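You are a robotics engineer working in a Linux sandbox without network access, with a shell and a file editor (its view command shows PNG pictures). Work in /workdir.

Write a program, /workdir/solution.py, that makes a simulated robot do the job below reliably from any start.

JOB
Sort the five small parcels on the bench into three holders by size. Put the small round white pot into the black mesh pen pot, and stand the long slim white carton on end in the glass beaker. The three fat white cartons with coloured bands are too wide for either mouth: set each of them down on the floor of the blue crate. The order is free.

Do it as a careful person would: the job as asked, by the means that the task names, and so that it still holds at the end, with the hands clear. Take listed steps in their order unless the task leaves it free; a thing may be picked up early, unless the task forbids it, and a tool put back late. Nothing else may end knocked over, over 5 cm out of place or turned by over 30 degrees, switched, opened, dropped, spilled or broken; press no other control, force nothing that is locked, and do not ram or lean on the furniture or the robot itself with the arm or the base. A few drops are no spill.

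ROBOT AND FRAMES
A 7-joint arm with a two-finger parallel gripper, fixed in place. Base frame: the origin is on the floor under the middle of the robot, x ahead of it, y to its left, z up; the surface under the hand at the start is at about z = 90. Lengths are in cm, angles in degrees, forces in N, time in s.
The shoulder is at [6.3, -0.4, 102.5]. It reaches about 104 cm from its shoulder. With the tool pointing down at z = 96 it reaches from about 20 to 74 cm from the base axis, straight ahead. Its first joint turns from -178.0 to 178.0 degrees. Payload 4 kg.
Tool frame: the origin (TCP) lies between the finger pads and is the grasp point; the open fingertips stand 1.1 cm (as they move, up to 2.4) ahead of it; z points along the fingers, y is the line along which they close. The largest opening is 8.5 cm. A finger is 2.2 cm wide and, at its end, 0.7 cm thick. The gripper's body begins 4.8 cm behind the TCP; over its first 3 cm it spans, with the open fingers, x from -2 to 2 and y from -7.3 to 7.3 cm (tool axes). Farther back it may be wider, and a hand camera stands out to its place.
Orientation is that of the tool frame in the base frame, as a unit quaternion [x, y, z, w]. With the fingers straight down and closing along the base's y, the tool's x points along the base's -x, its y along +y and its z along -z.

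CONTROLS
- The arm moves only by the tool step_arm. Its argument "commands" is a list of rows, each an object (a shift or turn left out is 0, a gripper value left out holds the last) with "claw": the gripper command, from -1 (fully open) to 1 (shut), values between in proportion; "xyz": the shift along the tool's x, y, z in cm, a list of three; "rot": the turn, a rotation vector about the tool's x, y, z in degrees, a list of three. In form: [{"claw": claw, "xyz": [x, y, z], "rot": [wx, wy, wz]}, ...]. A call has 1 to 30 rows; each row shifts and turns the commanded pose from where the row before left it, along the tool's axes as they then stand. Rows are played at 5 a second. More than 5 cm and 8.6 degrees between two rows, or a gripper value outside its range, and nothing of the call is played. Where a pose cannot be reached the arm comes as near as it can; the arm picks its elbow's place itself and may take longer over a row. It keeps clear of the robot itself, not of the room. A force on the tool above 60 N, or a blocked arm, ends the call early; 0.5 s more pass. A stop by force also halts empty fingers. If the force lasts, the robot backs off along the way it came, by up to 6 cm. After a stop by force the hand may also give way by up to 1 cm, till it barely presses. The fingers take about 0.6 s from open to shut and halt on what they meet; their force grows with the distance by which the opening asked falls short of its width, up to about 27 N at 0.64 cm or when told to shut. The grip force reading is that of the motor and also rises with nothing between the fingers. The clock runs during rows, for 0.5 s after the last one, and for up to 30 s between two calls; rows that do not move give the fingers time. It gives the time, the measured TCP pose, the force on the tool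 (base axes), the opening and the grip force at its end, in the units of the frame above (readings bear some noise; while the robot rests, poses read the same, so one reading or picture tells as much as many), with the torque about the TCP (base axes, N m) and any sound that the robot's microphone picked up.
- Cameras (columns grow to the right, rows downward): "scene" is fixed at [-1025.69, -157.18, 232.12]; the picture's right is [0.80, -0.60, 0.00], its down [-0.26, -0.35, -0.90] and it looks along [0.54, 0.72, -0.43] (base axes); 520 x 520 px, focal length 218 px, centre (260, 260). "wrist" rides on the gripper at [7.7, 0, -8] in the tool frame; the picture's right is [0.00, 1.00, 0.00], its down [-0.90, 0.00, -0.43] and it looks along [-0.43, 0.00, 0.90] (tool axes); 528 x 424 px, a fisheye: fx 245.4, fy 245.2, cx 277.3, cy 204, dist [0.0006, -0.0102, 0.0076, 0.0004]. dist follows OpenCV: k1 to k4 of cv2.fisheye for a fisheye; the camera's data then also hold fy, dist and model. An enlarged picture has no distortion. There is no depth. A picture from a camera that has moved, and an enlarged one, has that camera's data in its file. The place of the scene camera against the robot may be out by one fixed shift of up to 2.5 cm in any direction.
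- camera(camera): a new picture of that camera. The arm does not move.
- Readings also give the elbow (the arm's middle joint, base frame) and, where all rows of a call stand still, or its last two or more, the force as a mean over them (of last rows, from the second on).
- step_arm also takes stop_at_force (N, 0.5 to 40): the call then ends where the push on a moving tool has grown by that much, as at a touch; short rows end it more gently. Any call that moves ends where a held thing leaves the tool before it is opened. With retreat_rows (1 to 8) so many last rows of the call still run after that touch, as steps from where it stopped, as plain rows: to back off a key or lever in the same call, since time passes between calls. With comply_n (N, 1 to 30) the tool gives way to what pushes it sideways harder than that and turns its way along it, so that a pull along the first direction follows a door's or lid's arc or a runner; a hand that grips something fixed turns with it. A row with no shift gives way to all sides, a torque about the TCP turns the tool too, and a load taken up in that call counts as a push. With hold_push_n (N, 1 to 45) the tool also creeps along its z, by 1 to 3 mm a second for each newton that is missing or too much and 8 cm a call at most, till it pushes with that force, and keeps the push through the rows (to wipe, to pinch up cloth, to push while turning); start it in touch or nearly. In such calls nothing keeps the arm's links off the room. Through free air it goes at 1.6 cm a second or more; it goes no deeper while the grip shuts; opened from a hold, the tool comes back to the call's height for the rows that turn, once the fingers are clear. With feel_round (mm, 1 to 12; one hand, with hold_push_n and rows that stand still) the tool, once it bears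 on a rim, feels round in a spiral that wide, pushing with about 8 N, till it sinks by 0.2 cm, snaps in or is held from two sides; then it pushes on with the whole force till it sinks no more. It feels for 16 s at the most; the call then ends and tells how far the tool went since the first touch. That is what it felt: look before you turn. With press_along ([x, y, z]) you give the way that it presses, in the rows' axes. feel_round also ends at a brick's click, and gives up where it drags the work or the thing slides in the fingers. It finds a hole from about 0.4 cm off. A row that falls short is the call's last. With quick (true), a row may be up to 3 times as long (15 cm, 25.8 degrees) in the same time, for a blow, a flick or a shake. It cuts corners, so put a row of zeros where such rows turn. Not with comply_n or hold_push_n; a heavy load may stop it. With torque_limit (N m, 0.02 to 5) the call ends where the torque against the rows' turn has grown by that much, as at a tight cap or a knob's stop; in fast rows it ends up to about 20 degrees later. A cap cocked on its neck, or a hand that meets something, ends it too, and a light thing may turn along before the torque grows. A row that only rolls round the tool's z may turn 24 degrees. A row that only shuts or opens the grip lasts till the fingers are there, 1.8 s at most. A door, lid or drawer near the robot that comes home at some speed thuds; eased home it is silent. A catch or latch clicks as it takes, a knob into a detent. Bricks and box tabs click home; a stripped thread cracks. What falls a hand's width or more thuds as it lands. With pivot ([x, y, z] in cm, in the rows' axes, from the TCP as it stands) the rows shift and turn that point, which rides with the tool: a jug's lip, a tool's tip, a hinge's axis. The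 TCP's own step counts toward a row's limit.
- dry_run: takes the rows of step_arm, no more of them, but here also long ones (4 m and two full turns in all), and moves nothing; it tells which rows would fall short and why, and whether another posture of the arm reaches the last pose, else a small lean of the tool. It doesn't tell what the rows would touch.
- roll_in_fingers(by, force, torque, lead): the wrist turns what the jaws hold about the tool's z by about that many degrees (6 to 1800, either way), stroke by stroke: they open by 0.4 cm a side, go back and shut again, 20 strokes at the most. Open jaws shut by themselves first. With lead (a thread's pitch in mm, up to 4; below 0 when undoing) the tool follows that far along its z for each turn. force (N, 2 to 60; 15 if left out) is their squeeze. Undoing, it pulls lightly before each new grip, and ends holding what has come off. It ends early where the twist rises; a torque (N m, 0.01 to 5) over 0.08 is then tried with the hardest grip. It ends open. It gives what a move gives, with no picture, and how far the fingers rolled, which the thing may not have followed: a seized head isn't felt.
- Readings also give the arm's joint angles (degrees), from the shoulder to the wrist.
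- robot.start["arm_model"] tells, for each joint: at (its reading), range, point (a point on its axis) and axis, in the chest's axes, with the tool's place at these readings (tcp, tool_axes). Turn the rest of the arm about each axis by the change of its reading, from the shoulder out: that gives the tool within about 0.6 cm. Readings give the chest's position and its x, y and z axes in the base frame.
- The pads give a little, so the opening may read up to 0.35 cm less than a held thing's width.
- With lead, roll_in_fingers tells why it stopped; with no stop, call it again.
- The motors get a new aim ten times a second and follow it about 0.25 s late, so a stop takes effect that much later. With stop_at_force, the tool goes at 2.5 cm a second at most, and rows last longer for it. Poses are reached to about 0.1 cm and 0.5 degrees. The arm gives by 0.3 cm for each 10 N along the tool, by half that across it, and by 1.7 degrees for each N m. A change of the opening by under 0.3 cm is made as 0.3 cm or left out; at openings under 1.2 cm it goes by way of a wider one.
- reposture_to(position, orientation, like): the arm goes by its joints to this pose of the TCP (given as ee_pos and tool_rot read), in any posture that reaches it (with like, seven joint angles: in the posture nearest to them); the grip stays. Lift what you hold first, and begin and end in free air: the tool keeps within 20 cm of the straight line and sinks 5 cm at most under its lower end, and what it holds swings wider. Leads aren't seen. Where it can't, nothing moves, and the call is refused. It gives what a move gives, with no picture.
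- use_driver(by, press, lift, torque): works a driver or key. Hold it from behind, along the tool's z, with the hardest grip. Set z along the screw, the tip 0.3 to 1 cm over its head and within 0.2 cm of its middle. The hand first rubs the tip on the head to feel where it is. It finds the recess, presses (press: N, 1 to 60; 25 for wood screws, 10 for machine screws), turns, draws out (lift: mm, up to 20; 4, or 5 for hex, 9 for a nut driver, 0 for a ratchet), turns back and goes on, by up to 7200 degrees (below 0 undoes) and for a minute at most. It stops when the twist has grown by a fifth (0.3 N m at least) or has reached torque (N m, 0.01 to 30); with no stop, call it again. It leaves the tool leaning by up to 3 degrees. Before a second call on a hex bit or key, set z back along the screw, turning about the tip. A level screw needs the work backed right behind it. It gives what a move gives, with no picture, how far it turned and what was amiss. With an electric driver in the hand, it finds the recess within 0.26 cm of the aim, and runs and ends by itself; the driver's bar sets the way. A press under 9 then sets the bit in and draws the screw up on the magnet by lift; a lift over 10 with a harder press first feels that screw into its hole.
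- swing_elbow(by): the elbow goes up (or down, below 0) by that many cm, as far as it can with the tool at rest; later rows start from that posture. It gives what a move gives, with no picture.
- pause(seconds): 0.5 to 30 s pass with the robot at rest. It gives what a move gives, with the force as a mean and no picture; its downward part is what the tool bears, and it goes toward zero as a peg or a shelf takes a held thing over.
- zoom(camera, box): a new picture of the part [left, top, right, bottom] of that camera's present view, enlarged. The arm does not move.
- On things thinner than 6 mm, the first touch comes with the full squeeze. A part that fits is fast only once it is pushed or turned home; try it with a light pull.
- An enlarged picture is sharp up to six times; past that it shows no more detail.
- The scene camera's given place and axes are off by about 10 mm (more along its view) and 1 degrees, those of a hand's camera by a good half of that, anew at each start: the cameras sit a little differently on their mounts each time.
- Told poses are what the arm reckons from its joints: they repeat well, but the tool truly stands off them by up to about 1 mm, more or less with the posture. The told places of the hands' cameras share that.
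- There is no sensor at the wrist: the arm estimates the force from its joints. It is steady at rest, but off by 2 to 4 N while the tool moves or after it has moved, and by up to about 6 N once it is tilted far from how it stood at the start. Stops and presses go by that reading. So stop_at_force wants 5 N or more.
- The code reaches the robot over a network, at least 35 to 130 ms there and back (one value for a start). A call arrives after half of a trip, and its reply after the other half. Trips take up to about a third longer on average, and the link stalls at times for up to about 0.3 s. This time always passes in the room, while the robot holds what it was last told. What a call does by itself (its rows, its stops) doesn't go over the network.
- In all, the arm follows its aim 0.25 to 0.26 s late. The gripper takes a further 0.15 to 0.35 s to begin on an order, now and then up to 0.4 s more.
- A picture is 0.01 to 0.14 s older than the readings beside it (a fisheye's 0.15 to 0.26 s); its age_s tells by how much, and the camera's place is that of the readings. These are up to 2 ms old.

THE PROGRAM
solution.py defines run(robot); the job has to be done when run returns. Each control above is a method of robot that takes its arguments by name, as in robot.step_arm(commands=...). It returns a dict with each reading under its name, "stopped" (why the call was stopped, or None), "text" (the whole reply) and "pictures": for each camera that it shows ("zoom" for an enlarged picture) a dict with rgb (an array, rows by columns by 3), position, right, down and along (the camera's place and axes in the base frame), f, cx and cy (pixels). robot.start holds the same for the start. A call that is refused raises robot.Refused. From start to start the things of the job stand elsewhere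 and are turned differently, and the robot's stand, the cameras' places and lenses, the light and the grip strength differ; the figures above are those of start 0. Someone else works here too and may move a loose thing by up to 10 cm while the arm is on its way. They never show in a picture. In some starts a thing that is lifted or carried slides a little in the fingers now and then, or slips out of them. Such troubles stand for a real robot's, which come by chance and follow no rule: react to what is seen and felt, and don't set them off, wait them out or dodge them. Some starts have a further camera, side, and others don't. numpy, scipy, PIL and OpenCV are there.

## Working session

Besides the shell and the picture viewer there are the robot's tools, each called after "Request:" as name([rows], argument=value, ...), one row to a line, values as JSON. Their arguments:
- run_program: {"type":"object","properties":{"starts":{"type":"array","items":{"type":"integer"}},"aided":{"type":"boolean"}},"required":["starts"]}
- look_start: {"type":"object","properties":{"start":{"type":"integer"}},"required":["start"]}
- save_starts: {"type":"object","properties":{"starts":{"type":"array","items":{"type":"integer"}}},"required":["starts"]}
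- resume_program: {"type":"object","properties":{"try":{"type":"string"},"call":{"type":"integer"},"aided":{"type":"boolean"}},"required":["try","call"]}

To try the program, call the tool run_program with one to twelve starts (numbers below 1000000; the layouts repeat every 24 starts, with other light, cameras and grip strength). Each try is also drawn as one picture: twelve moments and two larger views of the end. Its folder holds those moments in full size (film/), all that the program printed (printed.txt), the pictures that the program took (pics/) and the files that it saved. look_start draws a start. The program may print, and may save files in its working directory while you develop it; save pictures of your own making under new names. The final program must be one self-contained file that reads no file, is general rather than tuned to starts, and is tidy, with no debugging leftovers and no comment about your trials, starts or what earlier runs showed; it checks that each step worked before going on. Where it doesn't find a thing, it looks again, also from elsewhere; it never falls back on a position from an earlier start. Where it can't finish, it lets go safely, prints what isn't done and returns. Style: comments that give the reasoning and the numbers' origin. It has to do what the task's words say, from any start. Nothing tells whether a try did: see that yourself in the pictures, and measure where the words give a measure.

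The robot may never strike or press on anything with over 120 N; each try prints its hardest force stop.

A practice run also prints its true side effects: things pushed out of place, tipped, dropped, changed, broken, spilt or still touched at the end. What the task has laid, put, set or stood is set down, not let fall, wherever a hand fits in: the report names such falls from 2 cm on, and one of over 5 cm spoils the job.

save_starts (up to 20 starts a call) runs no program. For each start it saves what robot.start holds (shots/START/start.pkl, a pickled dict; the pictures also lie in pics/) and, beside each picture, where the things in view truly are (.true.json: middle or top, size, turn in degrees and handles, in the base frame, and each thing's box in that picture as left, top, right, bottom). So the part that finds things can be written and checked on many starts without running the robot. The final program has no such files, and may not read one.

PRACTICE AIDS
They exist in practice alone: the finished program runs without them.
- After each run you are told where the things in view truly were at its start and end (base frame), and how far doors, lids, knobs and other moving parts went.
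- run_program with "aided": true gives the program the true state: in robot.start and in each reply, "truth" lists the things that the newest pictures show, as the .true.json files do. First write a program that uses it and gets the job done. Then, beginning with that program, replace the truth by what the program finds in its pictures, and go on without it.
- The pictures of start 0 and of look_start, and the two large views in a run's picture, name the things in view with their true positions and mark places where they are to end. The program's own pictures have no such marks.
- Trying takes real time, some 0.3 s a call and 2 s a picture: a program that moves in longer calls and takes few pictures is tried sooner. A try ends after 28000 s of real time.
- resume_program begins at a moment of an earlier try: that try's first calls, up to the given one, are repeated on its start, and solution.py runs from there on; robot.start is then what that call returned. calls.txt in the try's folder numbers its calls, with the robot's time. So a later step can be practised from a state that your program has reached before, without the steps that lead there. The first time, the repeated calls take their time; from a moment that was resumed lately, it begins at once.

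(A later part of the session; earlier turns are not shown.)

View /workdir/pics/m0.png

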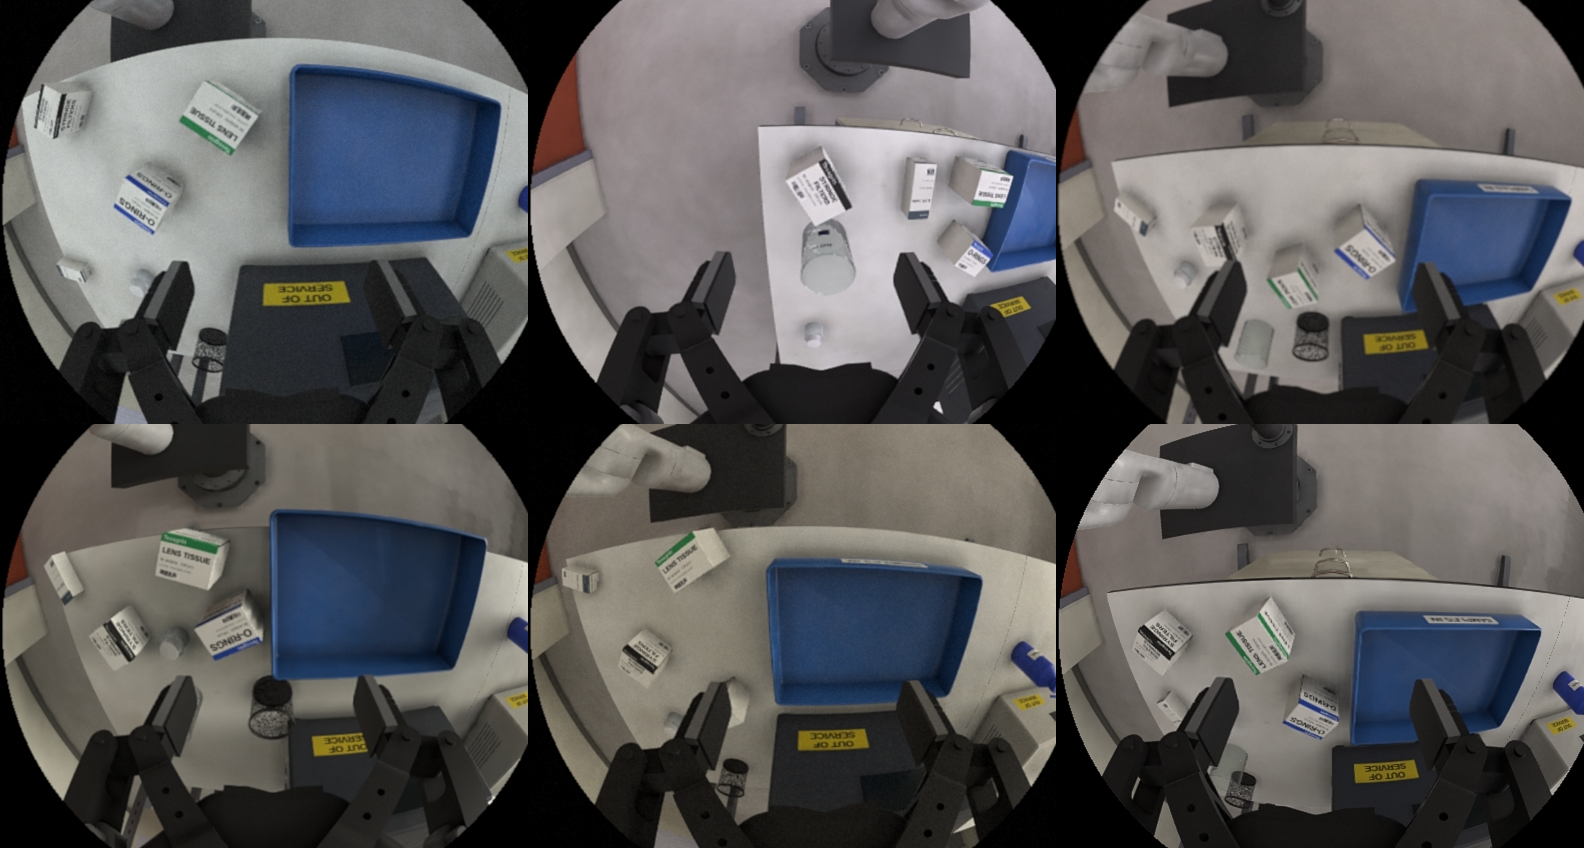

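View /workdir/pics/m1.png

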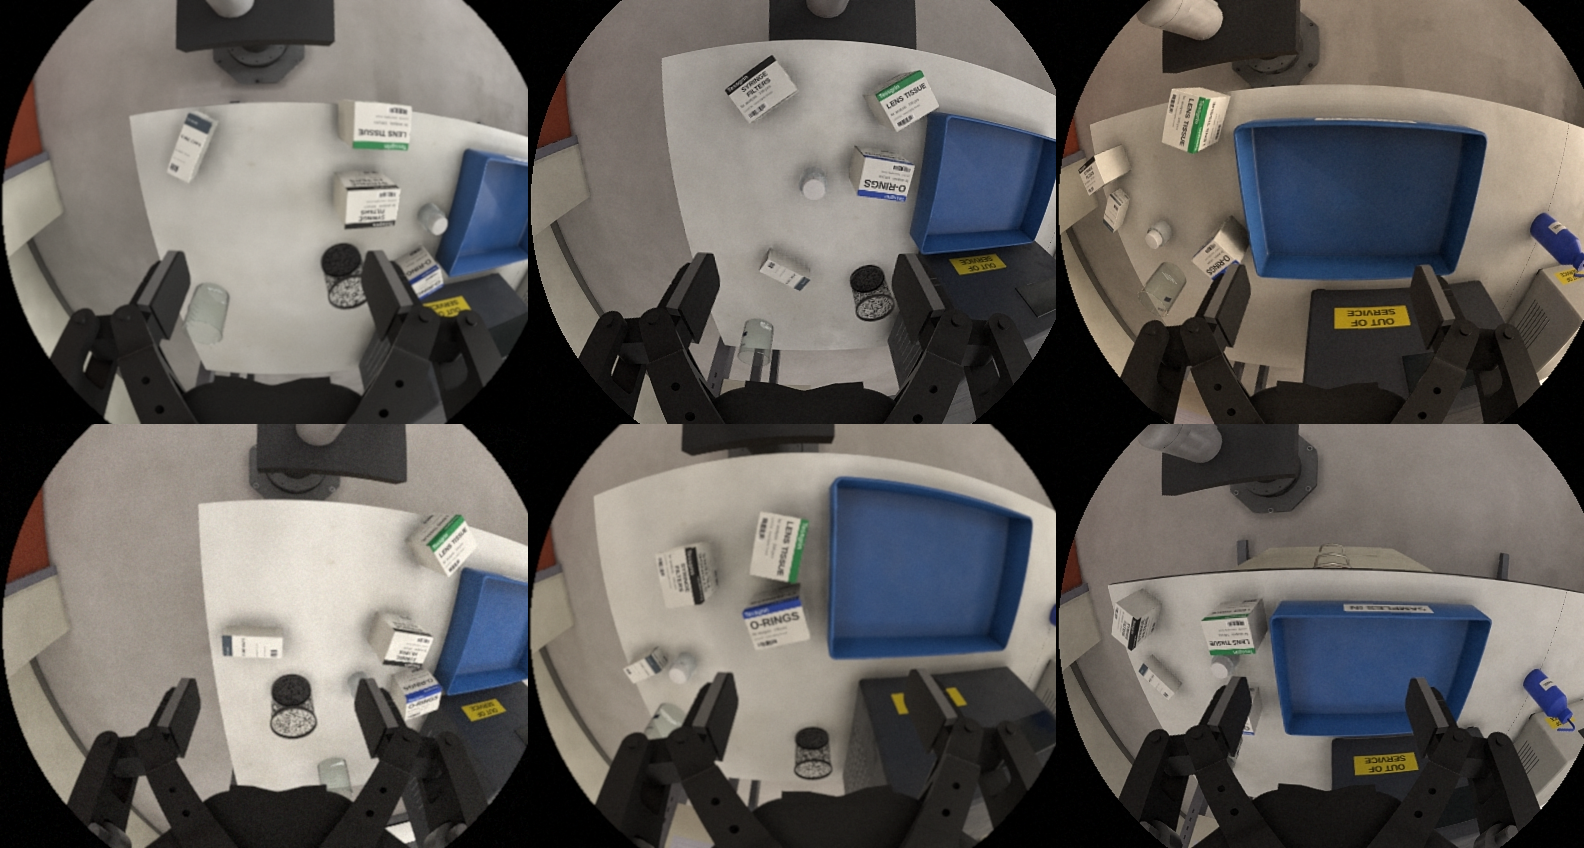

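View /workdir/pics/m2.png

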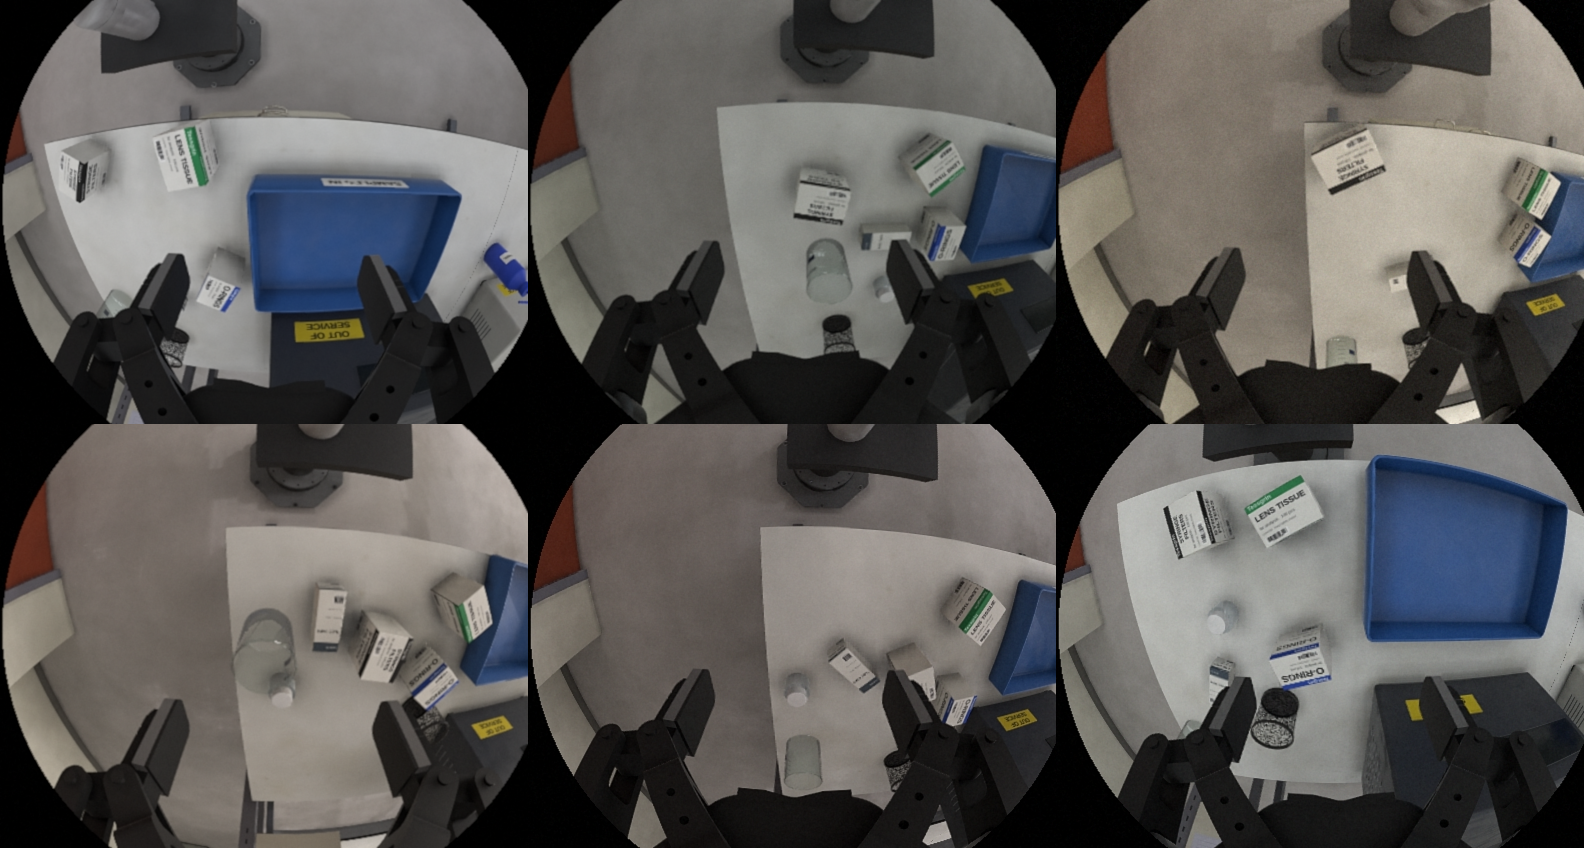

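View /workdir/pics/m3.png

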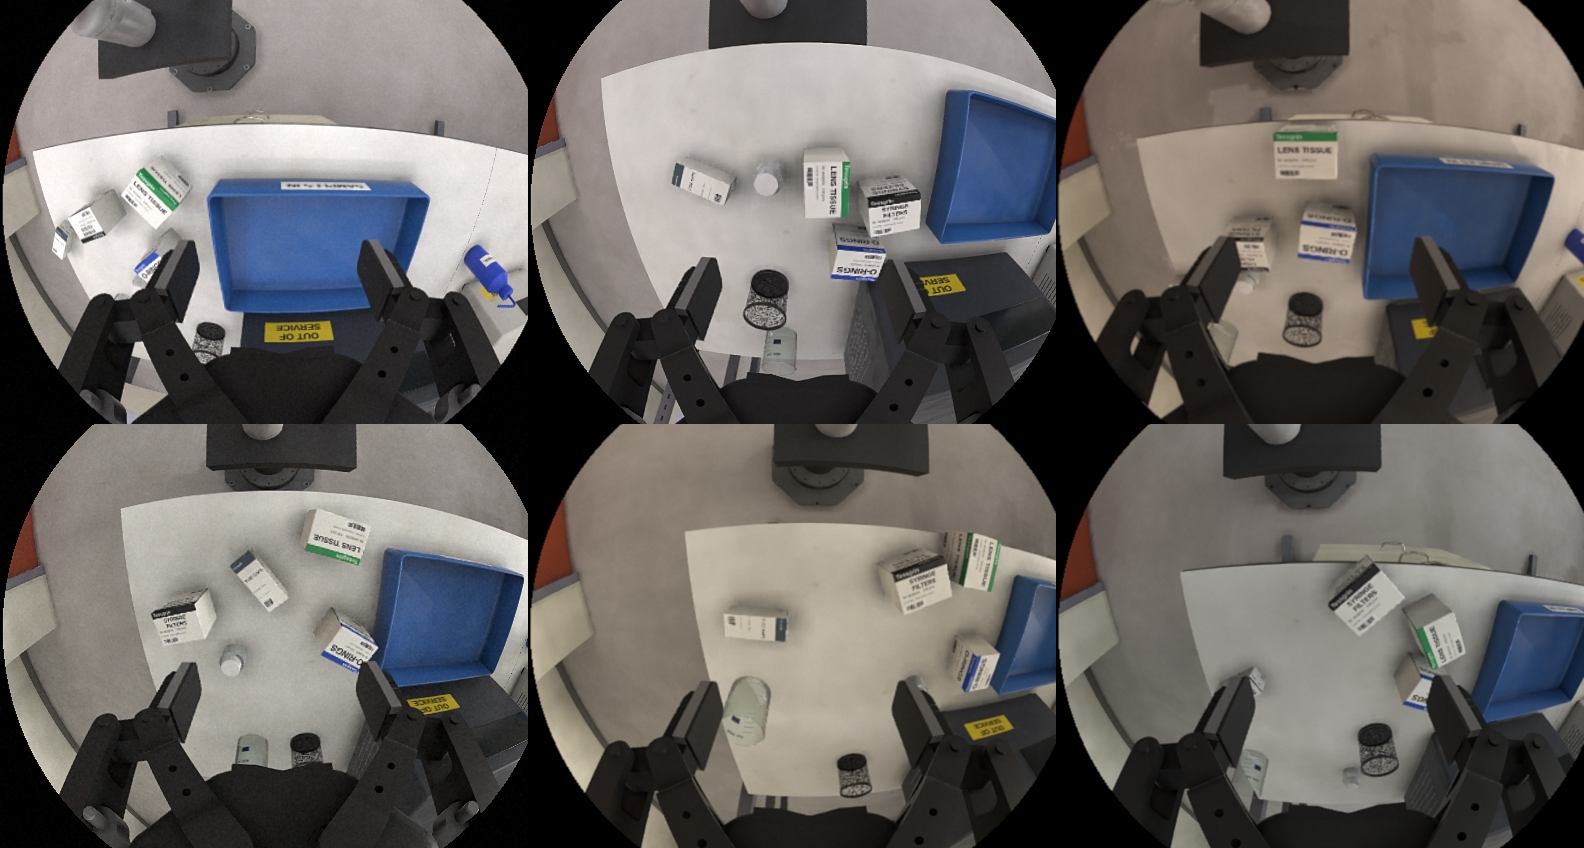

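```bash
mkdir -p /workdir/dev && cd /workdir && cat > dev/kin0.py <<'EOF'
import time, pickle
import numpy as np
import cv2
from scipy.spatial.transform import Rotation as Rot

def unit(v):
    v = np.asarray(v, float); return v / np.linalg.norm(v)
def rotm(v):
    return cv2.Rodrigues(np.asarray(v, float))[0]
def rotv(R):
    return Rot.from_matrix(R).as_rotvec()

class Arm:
    def __init__(self, start):
        m = start["arm_model"]
        C = np.array(start["chest axes"]).T; c = np.array(start["chest position"])
        self.at = np.radians(m["at"]); self.lim = np.radians(m["range"])
        self.pts = np.array(m["point"]) @ C.T + c
        self.axes = np.array([unit(C @ a) for a in m["axis"]])
        self.tcp = C @ m["tcp"] + c
        self.R0 = Rot.from_matrix(C @ np.array(m["tool_axes"]).T).as_matrix()
    def fk(self, q):
        R = np.eye(3); t = np.zeros(3); P = []; A = []
        for p, a, d in zip(self.pts, self.axes, q - self.at):
            P.append(R @ p + t); A.append(R @ a)
            Rj = rotm(a * d)
            t = t + R @ (p - Rj @ p); R = R @ Rj
        return R @ self.tcp + t, R @ self.R0, np.array(P), np.array(A)
    def ik(self, p, R, q0):
        q = np.array(q0, float); free = [0, 1, 3, 4, 5, 6]
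        for _ in range(40):
            pp, RR, P, A = self.fk(q)
            e = np.r_[p - pp, 30 * rotv(R @ RR.T)]
            if np.linalg.norm(e) < 0.02: return q
            J = np.vstack([np.cross(A, pp - P).T, 30 * A.T])[:, free]
            d = np.linalg.solve(J.T @ J + 1.0 * np.eye(6), J.T @ e)
            q[free] += d * min(1, 0.4 / np.abs(d).max())
        return None

def tool_R(lean, az, roll=0.0):
    """lean from straight down toward azimuth az; roll 0: camera on the upper/outer side"""
    l, a = np.radians(lean), np.radians(az)
    h = np.array([np.cos(a), np.sin(a), 0]); up = np.array([0, 0, 1.])
    z = np.sin(l) * h - np.cos(l) * up; x = np.cos(l) * h + np.sin(l) * up
    return np.column_stack([x, np.cross(z, x), z]) @ rotm([0, 0, np.radians(roll)])
EOF
cat > dev/p1.py <<'EOF'
def run(robot):
    arm = Arm(robot.start); log = []
    def rec(name, r, t0):
        print(name, 'real %.1f' % (time.time() - t0), 't', r.get('t'), r.get('ee_pos'), r.get('joint angles'), r.get('stopped'), list(r.get('pictures', {})))
        log.append((name, {k: v for k, v in r.items()}))
    s = robot.start
    t0 = time.time(); r = robot.step_arm(commands=[{"xyz": [0, 0, -4]}, {"xyz": [0, 0, -4]}]); rec('up', r, t0)
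    print(r['text']); print(r.keys())
    for (p, lean, az, roll) in [((38, 0, 125), 25, 0, 0), ((55, -5, 120), 30, -5, 0), ((78, -8, 118), 40, -5, 0), ((66, -15, 108), 30, -10, 0),((40, 5, 110), 10, 0, 60)]:
        R = tool_R(lean, az, roll)
        q = arm.ik(np.array(p, float), R, np.radians([-az, 20, 0, 70, 0, 60, 0]))
        print('ik', None if q is None else np.degrees(q).round(1))
        if q is None: continue
        t0 = time.time()
        try:
            r = robot.reposture_to(position=list(map(float, p)), orientation=Rot.from_matrix(R).as_quat().tolist(), like=np.degrees(q).tolist())
        except robot.Refused as e:
            print('refused', e); continue
        rec('repo', r, t0)
        print('fk', arm.fk(np.radians(r['joint angles']))[0])
        t0 = time.time(); r = robot.camera(camera='wrist'); rec('cam', r, t0)
        t0 = time.time(); r = robot.zoom(camera='wrist', box=[177, 104, 377, 304]); rec('zoom', r, t0)
        print({k: (v.shape if k == 'rgb' else v) for k, v in r['pictures']['zoom'].items()})
    print(r['text'])
    t0 = time.time(); r = robot.dry_run(commands=[{"xyz": [0, 0, -40]}]); print(r)
    pickle.dump(log, open('log.pkl', 'wb'))
EOF
cat dev/kin0.py dev/p1.py > solution.py
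```

```text
(no output)
```

Request:
run_program(starts=[0], aided=true)

```text
start 0: the program ran to its end; ended at 20 s after 17 calls; force stops 0; side effects: none; picture: runs/004_start0/film.png
truly, at the start (base frame, cm): weighing pot middle [65.0, -3.0, 92.6], turned -158.0 degrees; pen pot middle [86.1, 10.0, 94.9], turned 65.0 degrees; tube cap box middle [64.6, -26.4, 92.0], turned 175.0 degrees; lab stand middle [-1007.2, 0.6, 115.0], turned -41.0 degrees; sealing ring box middle [43.3, 6.7, 94.2], turned -128.0 degrees; incoming sample crate top [38.0, 47.0, 90.5], turned 0.0 degrees; lens tissue box middle [31.5, 20.2, 94.2], turned -127.0 degrees; syringe filter box middle [26.0, -10.1, 94.2], turned 150.0 degrees; incoming sample crate middle [38.0, 47.0, 93.5], turned -90.0 degrees; spare detector middle [76.9, 40.0, 105.0], turned -90.0 degrees
truly, at the end (base frame, cm): weighing pot middle [65.0, -3.0, 92.6], turned -158.0 degrees; pen pot middle [86.1, 10.0, 94.9], turned 65.0 degrees; tube cap box middle [64.6, -26.4, 92.0], turned 175.0 degrees; beaker middle [87.6, -16.5, 95.5], turned 99.0 degrees; lab stand middle [-1007.2, 0.6, 115.0], turned -41.0 degrees; sealing ring box middle [43.3, 6.7, 94.2], turned -128.0 degrees; incoming sample crate top [38.0, 47.0, 90.5], turned 0.0 degrees; lens tissue box middle [31.5, 20.2, 94.2], turned -127.0 degrees; syringe filter box middle [26.0, -10.1, 94.2], turned 150.0 degrees
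one None ['wrist']
zoom real 0.4 t None None None None ['zoom']
{'position': array([ 68.78, -15.57, 118.78]), 'right': array([-1.770e-01, -9.842e-01,  1.000e-04]), 'down': array([-0.9814,  0.1765, -0.0757]), 'along': array([ 0.0745, -0.0136, -0.9971]), 'f': 573.0, 'cx': 264.7, 'cy': 263.8, 'age_s': 0.246, 'rgb': (528, 528, 3)}
ik [  9.7  -2.9   0.  100.2   1.7  72.8 -70. ]
repo real 1.8 t 19.4 [40.0, 4.96, 110.01] [7.7, -3.0, -1.6, 100.4, 1.5, 72.5, -69.5] None []
fk [ 40.01622595   4.90755862 109.97887473]
cam real 0.6 t None None None None ['wrist']
zoom real 0.5 t None None None None ['zoom']
{'position': array([ 42.56,  -1.79, 118.56]), 'right': array([-0.851 , -0.5018, -0.1546]), 'down': array([-0.5224,  0.7793,  0.3461]), 'along': array([-0.0532,  0.3752, -0.9254]), 'f': 573.0, 'cx': 264.7, 'cy': 263.8, 'age_s': 0.244, 'rgb': (528, 528, 3)}
2.33 times; it has an f, cx and cy of its own
{'stopped': None, 'text': 'would fall short: row 1 (row 1: joint 6 at its end (1 is at the shoulder); short by 16.4 cm and 0.0 degrees; no clear posture reaches the last pose from here)', 'would fall short': 'row 1 (row 1: joint 6 at its end (1 is at the shoulder); short by 16.4 cm and 0.0 degrees; no clear posture reaches the last pose from here)', 'truth': [{'name': 'weighing pot', 'centre': [65.0, -3.0, 92.6], 'size': [4.8, 4.8, 5.3], 'yaw': -158.0, 'tilt': 0, 'foot_top_z': [90.0, 95.3]}, {'name': 'pen pot', 'centre': [86.1, 10.0, 94.9], 'size': [8.0, 8.0, 9.8], 'yaw': 65.0, 'tilt': 0, 'foot_top_z': [90.0, 99.8]}, {'name': 'tube cap box', 'centre': [64.6, -26.4, 92.0], 'size': [4.0, 10.0, 4.0], 'yaw': 175.0, 'tilt': 0, 'foot_top_z': [90.0, 94.0]}, {'name': 'beaker', 'centre': [87.6, -16.5, 95.5], 'size': [8.2, 8.2, 11.0], 'yaw': 99.0, 'tilt': 0, 'foot_top_z': [90.0, 101.0]}, {'name':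 'lab stand', 'centre': [-1007.2, 0.6, 115.0], 'size': [13.0, 21.0, 50.0], 'yaw': -41.0, 'tilt': 0, 'foot_top_z': [90.0, 140.0], 'handles': [[-1002.6, 5.9, 132.0]]}, {'name': 'sealing ring box', 'centre': [43.3, 6.7, 94.2], 'size': [8.0, 6.0, 8.5], 'yaw': -128.0, 'tilt': 0, 'foot_top_z': [90.0, 98.5]}, {'name': 'incoming sample crate', 'top': [38.0, 47.0, 90.5], 'size': [22.0, 32.0], 'yaw': 0.0}, {'name': 'lens tissue box', 'centre': [31.5, 20.2, 94.2], 'size': [8.0, 6.0, 8.5], 'yaw': -127.0, 'tilt': 0, 'foot_top_z': [90.0, 98.5]}, {'name': 'syringe filter box', 'centre': [26.0, -10.1, 94.2], 'size': [8.0, 6.0, 8.5], 'yaw': 150.0, 'tilt': 0, 'foot_top_z': [90.0, 98.5]}], 'pictures': {}}
```

```bash
cd /workdir/runs/004_start0; ls . pics; cut -c1-260 printed.txt | head -40; cat calls.txt | cut -c1-200 | head -20
```

```text
.:
calls.txt
film
film.png
log.pkl
pics
printed.txt
solution.py

pics:
000_scene.json
000_scene.png
000_wrist.json
000_wrist.png
004_wrist.json
004_wrist.png
005_zoom.json
005_zoom.png
007_wrist.json
007_wrist.png
008_zoom.json
008_zoom.png
010_wrist.json
010_wrist.png
011_zoom.json
011_zoom.png
014_wrist.json
014_wrist.png
015_zoom.json
015_zoom.png
017_wrist.json
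017_wrist.png
018_zoom.json
018_zoom.png
up real 0.4 t 0.9 [36.88, 27.3, 126.13] [39.4, 18.4, -3.5, 43.8, 1.3, 117.4, 137.8] None []
t: 0.9
ee_pos: [36.88, 27.3, 126.13]
tool_rot: [0.0, 1.0, 0.002, 0.003]
force: [0.0, 0.5, -1.1]
torque: [-0.06, -0.09, -0.02]
gripper_width: 8.51
finger_force: 0.0
joint angles: [39.4, 18.4, -3.5, 43.8, 1.3, 117.4, 137.8]
elbow: [16.59, 7.99, 142.4]
out of reach, approached as far as the arm can: row 2 (row 2: joint 6 at its end (1 is at the shoulder); short by 2.0 cm and 0.0 degrees)
joints allow a turn about the tool's z of: [320.0, -40.0]
chest position: [-0.0, -0.01, 102.48]
chest axes: [[1.0, 0.0, 0.0], [0.0, 1.0, 0.0], [0.0, 0.0, 1.0]]
dict_keys(['stopped', 'text', 't', 'ee_pos', 'tool_rot', 'force', 'torque', 'gripper_width', 'finger_force', 'joint angles', 'elbow', 'out of reach, approached as far as the arm can', "joints allow a turn about the tool's z of", 'chest position', 'chest axes',
ik [ -0.4 -15.    0.   86.6  -0.2  83.4   0.4]
repo real 2.7 t 8.6 [37.97, -0.07, 125.03] [1.7, -15.2, 1.5, 86.8, 0.3, 83.3, 0.0] None []
fk [ 3.79619860e+01 -6.50353523e-02  1.24979446e+02]
cam real 0.9 t None None None None ['wrist']
zoom real 0.5 t None None None None ['zoom']
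{'position': array([ 41.68,  -0.14, 135.55]), 'right': array([ 0.0027, -1.    , -0.0025]), 'down': array([-1.    , -0.0027,  0.0073]), 'along': array([-0.0073,  0.0025, -1.    ]), 'f': 573.0, 'cx': 264.7, 'cy': 263.8, 'age_s': 0.243, 'rgb': (528, 528, 3)}
ik [-6.4  3.3  0.  82.5 -0.8 64.2  1.6]
repo real 0.7 t 10.5 [55.03, -5.03, 119.99] [-3.3, 3.4, 3.5, 82.2, -1.2, 64.6, 2.0] None []
fk [ 55.03737189  -5.08033611 120.03557041]
cam real 0.6 t None None None None ['wrist']
zoom real 0.4 t None None None None ['zoom']
{'position': array([ 57.84,  -5.34, 130.75]), 'right': array([-0.0865, -0.9963, -0.    ]), 'down': array([-0.9934,  0.0863, -0.0752]), 'along': array([ 0.0749, -0.0065, -0.9972]), 'f': 573.0, 'cx': 264.7, 'cy': 263.8, 'age_s': 0.228, 'rgb': (528, 528, 3)}
ik [-7.  30.3  0.  54.4 -1.6 55.3  2.4]
repo real 0.8 t 12.6 [78.0, -7.99, 118.03] [-6.8, 30.4, 0.3, 54.2, -1.8, 55.5, 2.6] None []
fk [ 78.01822185  -7.96910113 117.98839773]
cam real 0.6 t None None None None ['wrist']
zoom real 0.5 t None None None None ['zoom']
{'position': array([ 78.9 ,  -8.15, 129.04]), 'right': array([-8.730e-02, -9.962e-01, -4.000e-04]), 'down': array([-0.9649,  0.0846, -0.2485]), 'along': array([ 0.2476, -0.0213, -0.9687]), 'f': 573.0, 'cx': 264.7, 'cy': 263.8, 'age_s': 0.237, 'rgb': (528, 528,
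ik [-15.5  21.9   0.   80.4  -3.7  47.8   7.3]
repo real 0.8 t 14.7 [65.95, -15.02, 108.0] [-15.0, 21.9, 0.7, 80.4, -4.0, 48.0, 7.3] None []
fk [ 65.95063098 -14.99532401 107.97671524]
cam real 0.7 t None None None None ['wrist']
zoom real 0.4 t None None None None ['zoom']
{'position': array([ 68.78, -15.57, 118.78]), 'right': array([-1.770e-01, -9.842e-01,  1.000e-04]), 'down': array([-0.9814,  0.1765, -0.0757]), 'along': array([ 0.0745, -0.0136, -0.9971]), 'f': 573.0, 'cx': 264.7, 'cy': 263.8, 'age_s': 0.246, 'rgb': (528, 528,
ik [  9.7  -2.9   0.  100.2   1.7  72.8 -70. ]
1 0.9 s step_arm
2 8.6 s reposture_to
3 8.7 s camera
4 8.8 s zoom
5 10.5 s reposture_to
6 10.6 s camera
7 10.6 s zoom
8 12.6 s reposture_to
9 12.7 s camera
10 12.8 s zoom
11 14.7 s reposture_to
12 14.7 s camera
13 14.8 s zoom
14 19.4 s reposture_to
15 19.5 s camera
16 19.6 s zoom
17 19.6 s dry_run
```

View /workdir/runs/004_start0/film.png

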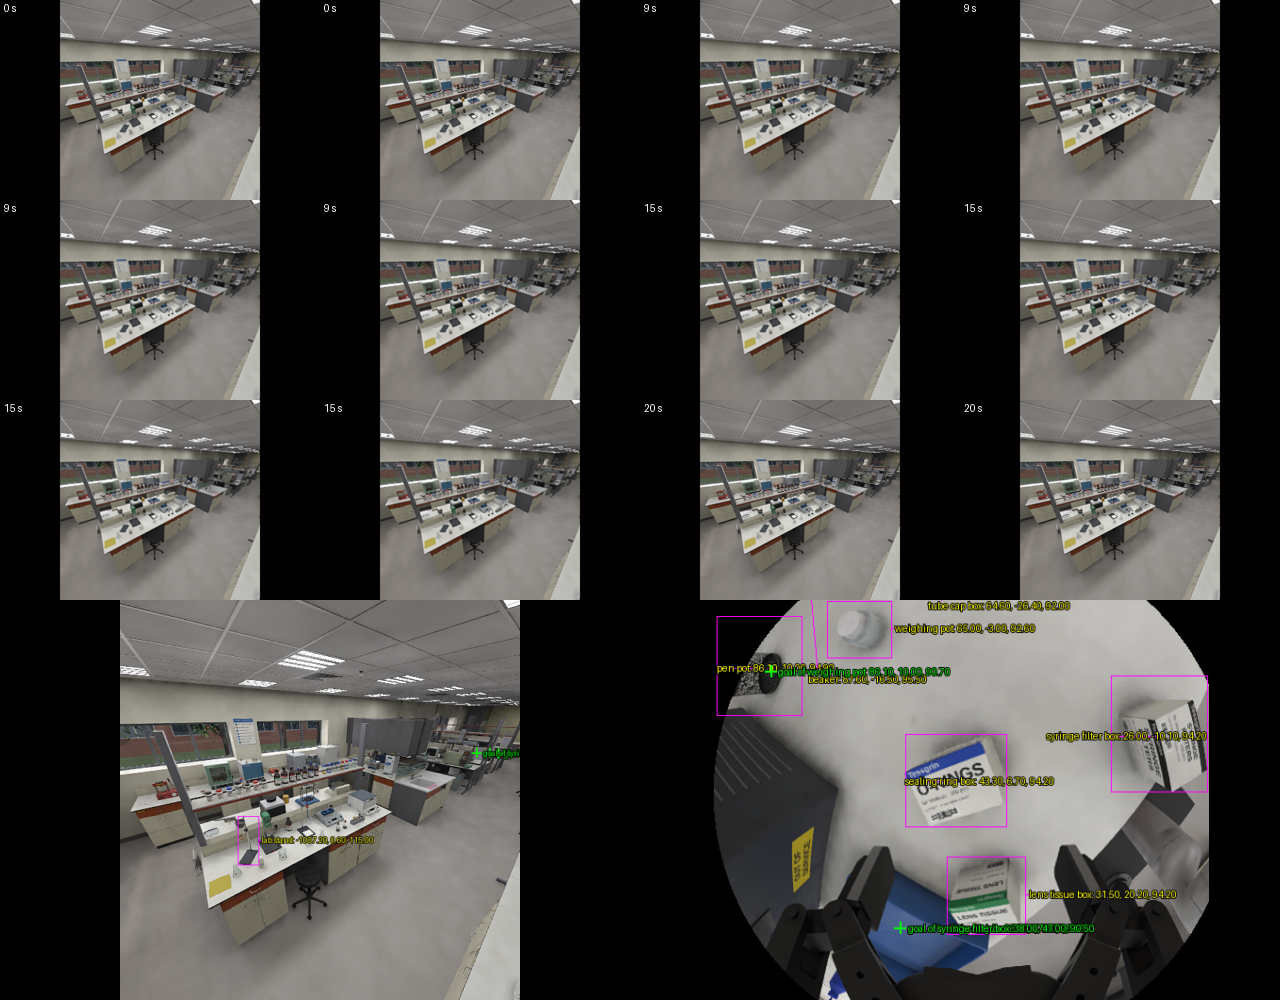

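```bash
cd /workdir; cat > dev/mont.py <<'EOF'
import sys, numpy as np
from PIL import Image
def mont(ims, out, cols=3, scale=1.0):
    ims=[Image.open(i).convert('RGB') if isinstance(i,str) else Image.fromarray(i) for i in ims]
    if scale!=1: ims=[i.resize((int(i.width*scale),int(i.height*scale)),Image.LANCZOS) for i in ims]
    w=max(i.width for i in ims); h=max(i.height for i in ims); rows=(len(ims)+cols-1)//cols
    M=Image.new('RGB',(w*cols,h*rows))
    for k,i in enumerate(ims): M.paste(i,((k%cols)*w,(k//cols)*h))
    M.save(out)
if __name__=='__main__':
    mont(sys.argv[4:],sys.argv[1],int(sys.argv[2]),float(sys.argv[3]))
EOF
P=runs/004_start0/pics; python3 dev/mont.py pics/a.png 3 1 $P/004_wrist.png $P/007_wrist.png $P/010_wrist.png $P/014_wrist.png $P/011_zoom.png $P/015_zoom.png
```

```text
(no output)
```

View /workdir/pics/a.png

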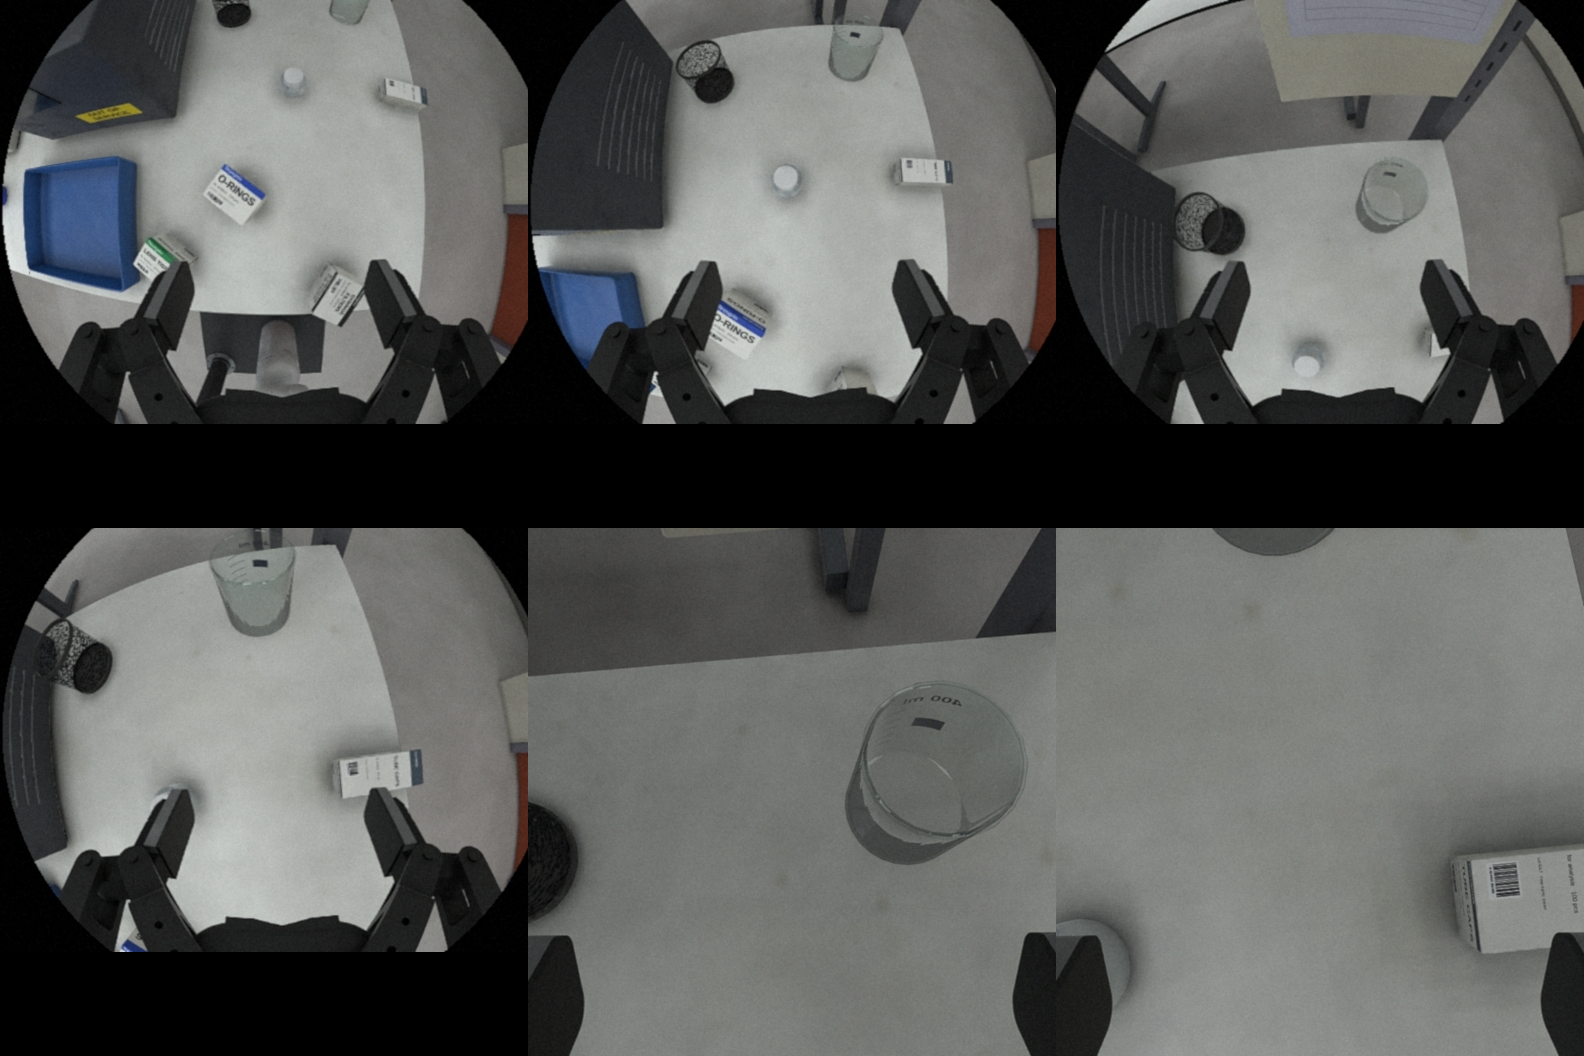

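```bash
cd /workdir && cat > dev/p2.py <<'EOF'
def run(robot):
    arm = Arm(robot.start); log = []
    truth = {}
    def upd(r):
        for t in r.get('truth', []):
            if 'centre' in t: truth[t['name']] = t
    state = {}
    def go(p, R, az):
        q = arm.ik(np.array(p, float), R, np.radians([-az, 20, 0, 70, 0, 60, 0]))
        if q is None: print('no ik', p); return False
        try:
            r = robot.reposture_to(position=list(map(float, p)), orientation=Rot.from_matrix(R).as_quat().tolist(), like=np.degrees(q).tolist())
        except robot.Refused as e:
            print('refused', e); return False
        state['r'] = robot.pause(seconds=0.5)
        return True
    def shot(name, target=None, half=45):
        r = robot.camera(camera='wrist'); upd(r); P = r['pictures']['wrist']
        log.append((name, dict(state['r']), P))
        if target is not None:
            d = np.array(target) - P['position']; c = np.array([d @ P['right'], d @ P['down'], d @ P['along']])
            th = np.arctan2(np.hypot(*c[:2]), c[2]); uv = c[:2] / np.hypot(*c[:2]) * th * P['f'] + [P['cx'], P['cy']]
            r = robot.zoom(camera='wrist', box=[int(uv[0] - half), int(uv[1] - half), int(uv[0] + half), int(uv[1] + half)])
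            log.append((name + '_z', dict(state['r']), r['pictures']['zoom']))
    go((38, 0, 128), tool_R(25, 0), 0); shot('s0')
    go((45, 0, 135), tool_R(105, 0), 0); shot('front')
    go((45, 15, 135), tool_R(80, 30), 20); shot('front2')
    go((38, 0, 128), tool_R(25, 0), 0)
    go((55, -5, 124), tool_R(30, 0), 0); shot('s1')
    for n in ['weighing pot', 'pen pot', 'beaker', 'tube cap box', 'syringe filter box']:
        c = np.array(truth[n]['centre']); az = np.degrees(np.arctan2(c[1], c[0] - 6))
        for lean, dist in [(25, 25), (55, 28), (80, 34)]:
            R = tool_R(lean, az); along = R @ [-0.43, 0, 0.903]
            p = c - along * dist - R @ [7.7, 0, -8]
            if p[2] < 104: print('low', n, lean, p); p[2] = 104
            if go(p, R, az): shot(n + str(lean), c, 45 if 'pot' in n and 'w' in n else 70)
    go((55, -5, 124), tool_R(30, 0), 0)
    for claw in [-0.5, 0, 0.2, 0.5, 1, -1]:
        state['r'] = robot.step_arm(commands=[{'claw': claw}] * 4); print(claw, state['r']['gripper_width'], state['r']['finger_force']); shot('claw%s' % claw)
    pickle.dump((log, truth), open('log.pkl', 'wb'))
EOF
cat dev/kin0.py dev/p2.py > solution.py
```

```text
(no output)
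```

Request:
run_program(starts=[22], aided=true)

```text
start 22: the program ran to its end; ended at 73 s after 60 calls; force stops 0; side effects: none; picture: runs/005_start22/film.png
truly, at the start (base frame, cm): weighing pot middle [60.4, 15.9, 92.6], turned 169.0 degrees; pen pot middle [87.5, 6.0, 94.9], turned -117.0 degrees; tube cap box middle [45.5, -14.3, 92.0], turned -5.0 degrees; beaker middle [61.5, -17.4, 95.5], turned 74.0 degrees; sealing ring box middle [52.7, 26.2, 94.2], turned -177.0 degrees; incoming sample crate top [48.0, 54.1, 90.5], turned 0.0 degrees; lens tissue box middle [33.1, 19.3, 94.2], turned -3.0 degrees; syringe filter box middle [37.2, 9.5, 94.2], turned 113.0 degrees
truly, at the end (base frame, cm): weighing pot middle [60.4, 15.9, 92.6], turned 169.0 degrees; pen pot middle [87.5, 6.0, 94.9], turned -117.0 degrees; tube cap box middle [45.5, -14.3, 92.0], turned -5.0 degrees; beaker middle [61.5, -17.4, 95.5], turned 74.0 degrees; sealing ring box middle [52.7, 26.2, 94.2], turned -177.0 degrees; incoming sample crate top [48.0, 54.1, 90.5], turned 0.0 degrees; lens tissue box middle [33.1, 19.3, 94.2], turned -3.0 degrees; syringe filter box middle [37.2, 9.5, 94.2], turned 113.0 degrees
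truly, parts that move: third bench unit top drawer slides from 0 (shut) to 380 (open) mm: 0 at the start, 0 to 0 on the way, 0 at the end
refused it found no way there; nothing moved
low weighing pot 80 [ 40.09410593   9.96500522 103.35703058]
no ik [ 40.09410593   9.96500522 104.        ]
no ik [ 84.11374169   5.75070491 109.39842169]
no ik [ 50.36548404 -13.90917878 108.968815  ]
refused it found no way there; nothing moved
refused it found no way there; nothing moved
low tube cap box 80 [ 25.60796529  -7.09857984 102.75703058]
refused it found no way there; nothing moved
refused it found no way there; nothing moved
refused it found no way there; nothing moved
-0.5 6.45 0.0
0 4.24 0.1
0.2 3.44 0.1
0.5 2.12 0.0
1 0.0 22.6
-1 8.53 0.1
```

```bash
cd /workdir; python3 -c "
import pickle,sys
sys.path.insert(0,'dev')
from mont import mont
log,truth=pickle.load(open('runs/005_start22/log.pkl','rb'))
print([(i,l[0],l[1]['ee_pos'],l[1]['joint angles']) for i,l in enumerate(log) if not l[0].endswith('_z') and not l[0].startswith('claw')])
z=[l[2]['rgb'] for l in log if l[0].endswith('_z')]
print([l[0] for l in log if l[0].endswith('_z')])
mont(z[:6],'pics/a.png',3)
mont([l[2]['rgb'] for l in log if l[0].startswith('front') or l[0] in('claw0','claw1','claw-0.5','s1')],'pics/b.png',3)
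"
```

```text
[(0, 's0', [38.01, -0.01, 128.01], [0.0, -13.5, 0.4, 79.7, -0.2, 88.8, 0.4]), (1, 'front', [38.01, -0.01, 128.01], [0.0, -13.5, 0.4, 79.7, -0.2, 88.8, 0.4]), (2, 'front2', [44.99, 15.04, 134.98], [0.7, -26.7, 0.9, 116.4, -70.0, 31.6, 72.8]), (3, 's1', [54.96, -4.99, 123.99], [-4.2, 4.0, 5.1, 74.4, -5.2, 71.9, 9.5]), (4, 'weighing pot25', [57.13, 14.94, 107.06], [15.1, 13.6, -1.2, 91.6, 0.4, 49.8, 0.0]), (6, 'weighing pot55', [49.23, 12.64, 106.05], [14.8, -5.6, -1.0, 136.2, 5.1, -5.5, -5.1]), (8, 'pen pot55', [75.84, 5.14, 108.37], [2.9, 23.9, -1.4, 94.1, 1.9, 7.3, -1.2]), (10, 'pen pot80', [66.39, 4.44, 105.62], [3.7, 25.9, -0.5, 132.2, -0.3, -57.7, 0.3]), (12, 'beaker25', [58.28, -16.39, 109.99], [-17.5, 14.7, 0.3, 84.8, -0.5, 55.5, 0.4]), (14, 'tube cap box25', [42.36, -13.17, 106.51], [-19.0, -5.9, 1.1, 114.0, -0.1, 46.9, 0.4]), (16, 'syringe filter box25', [33.97, 8.49, 108.65], [15.6, -20.5, -0.6, 119.9, -0.5, 55.9, 0.7])]
['weighing pot25_z', 'weighing pot55_z', 'pen pot55_z', 'pen pot80_z', 'beaker25_z', 'tube cap box25_z', 'syringe filter box25_z']
```

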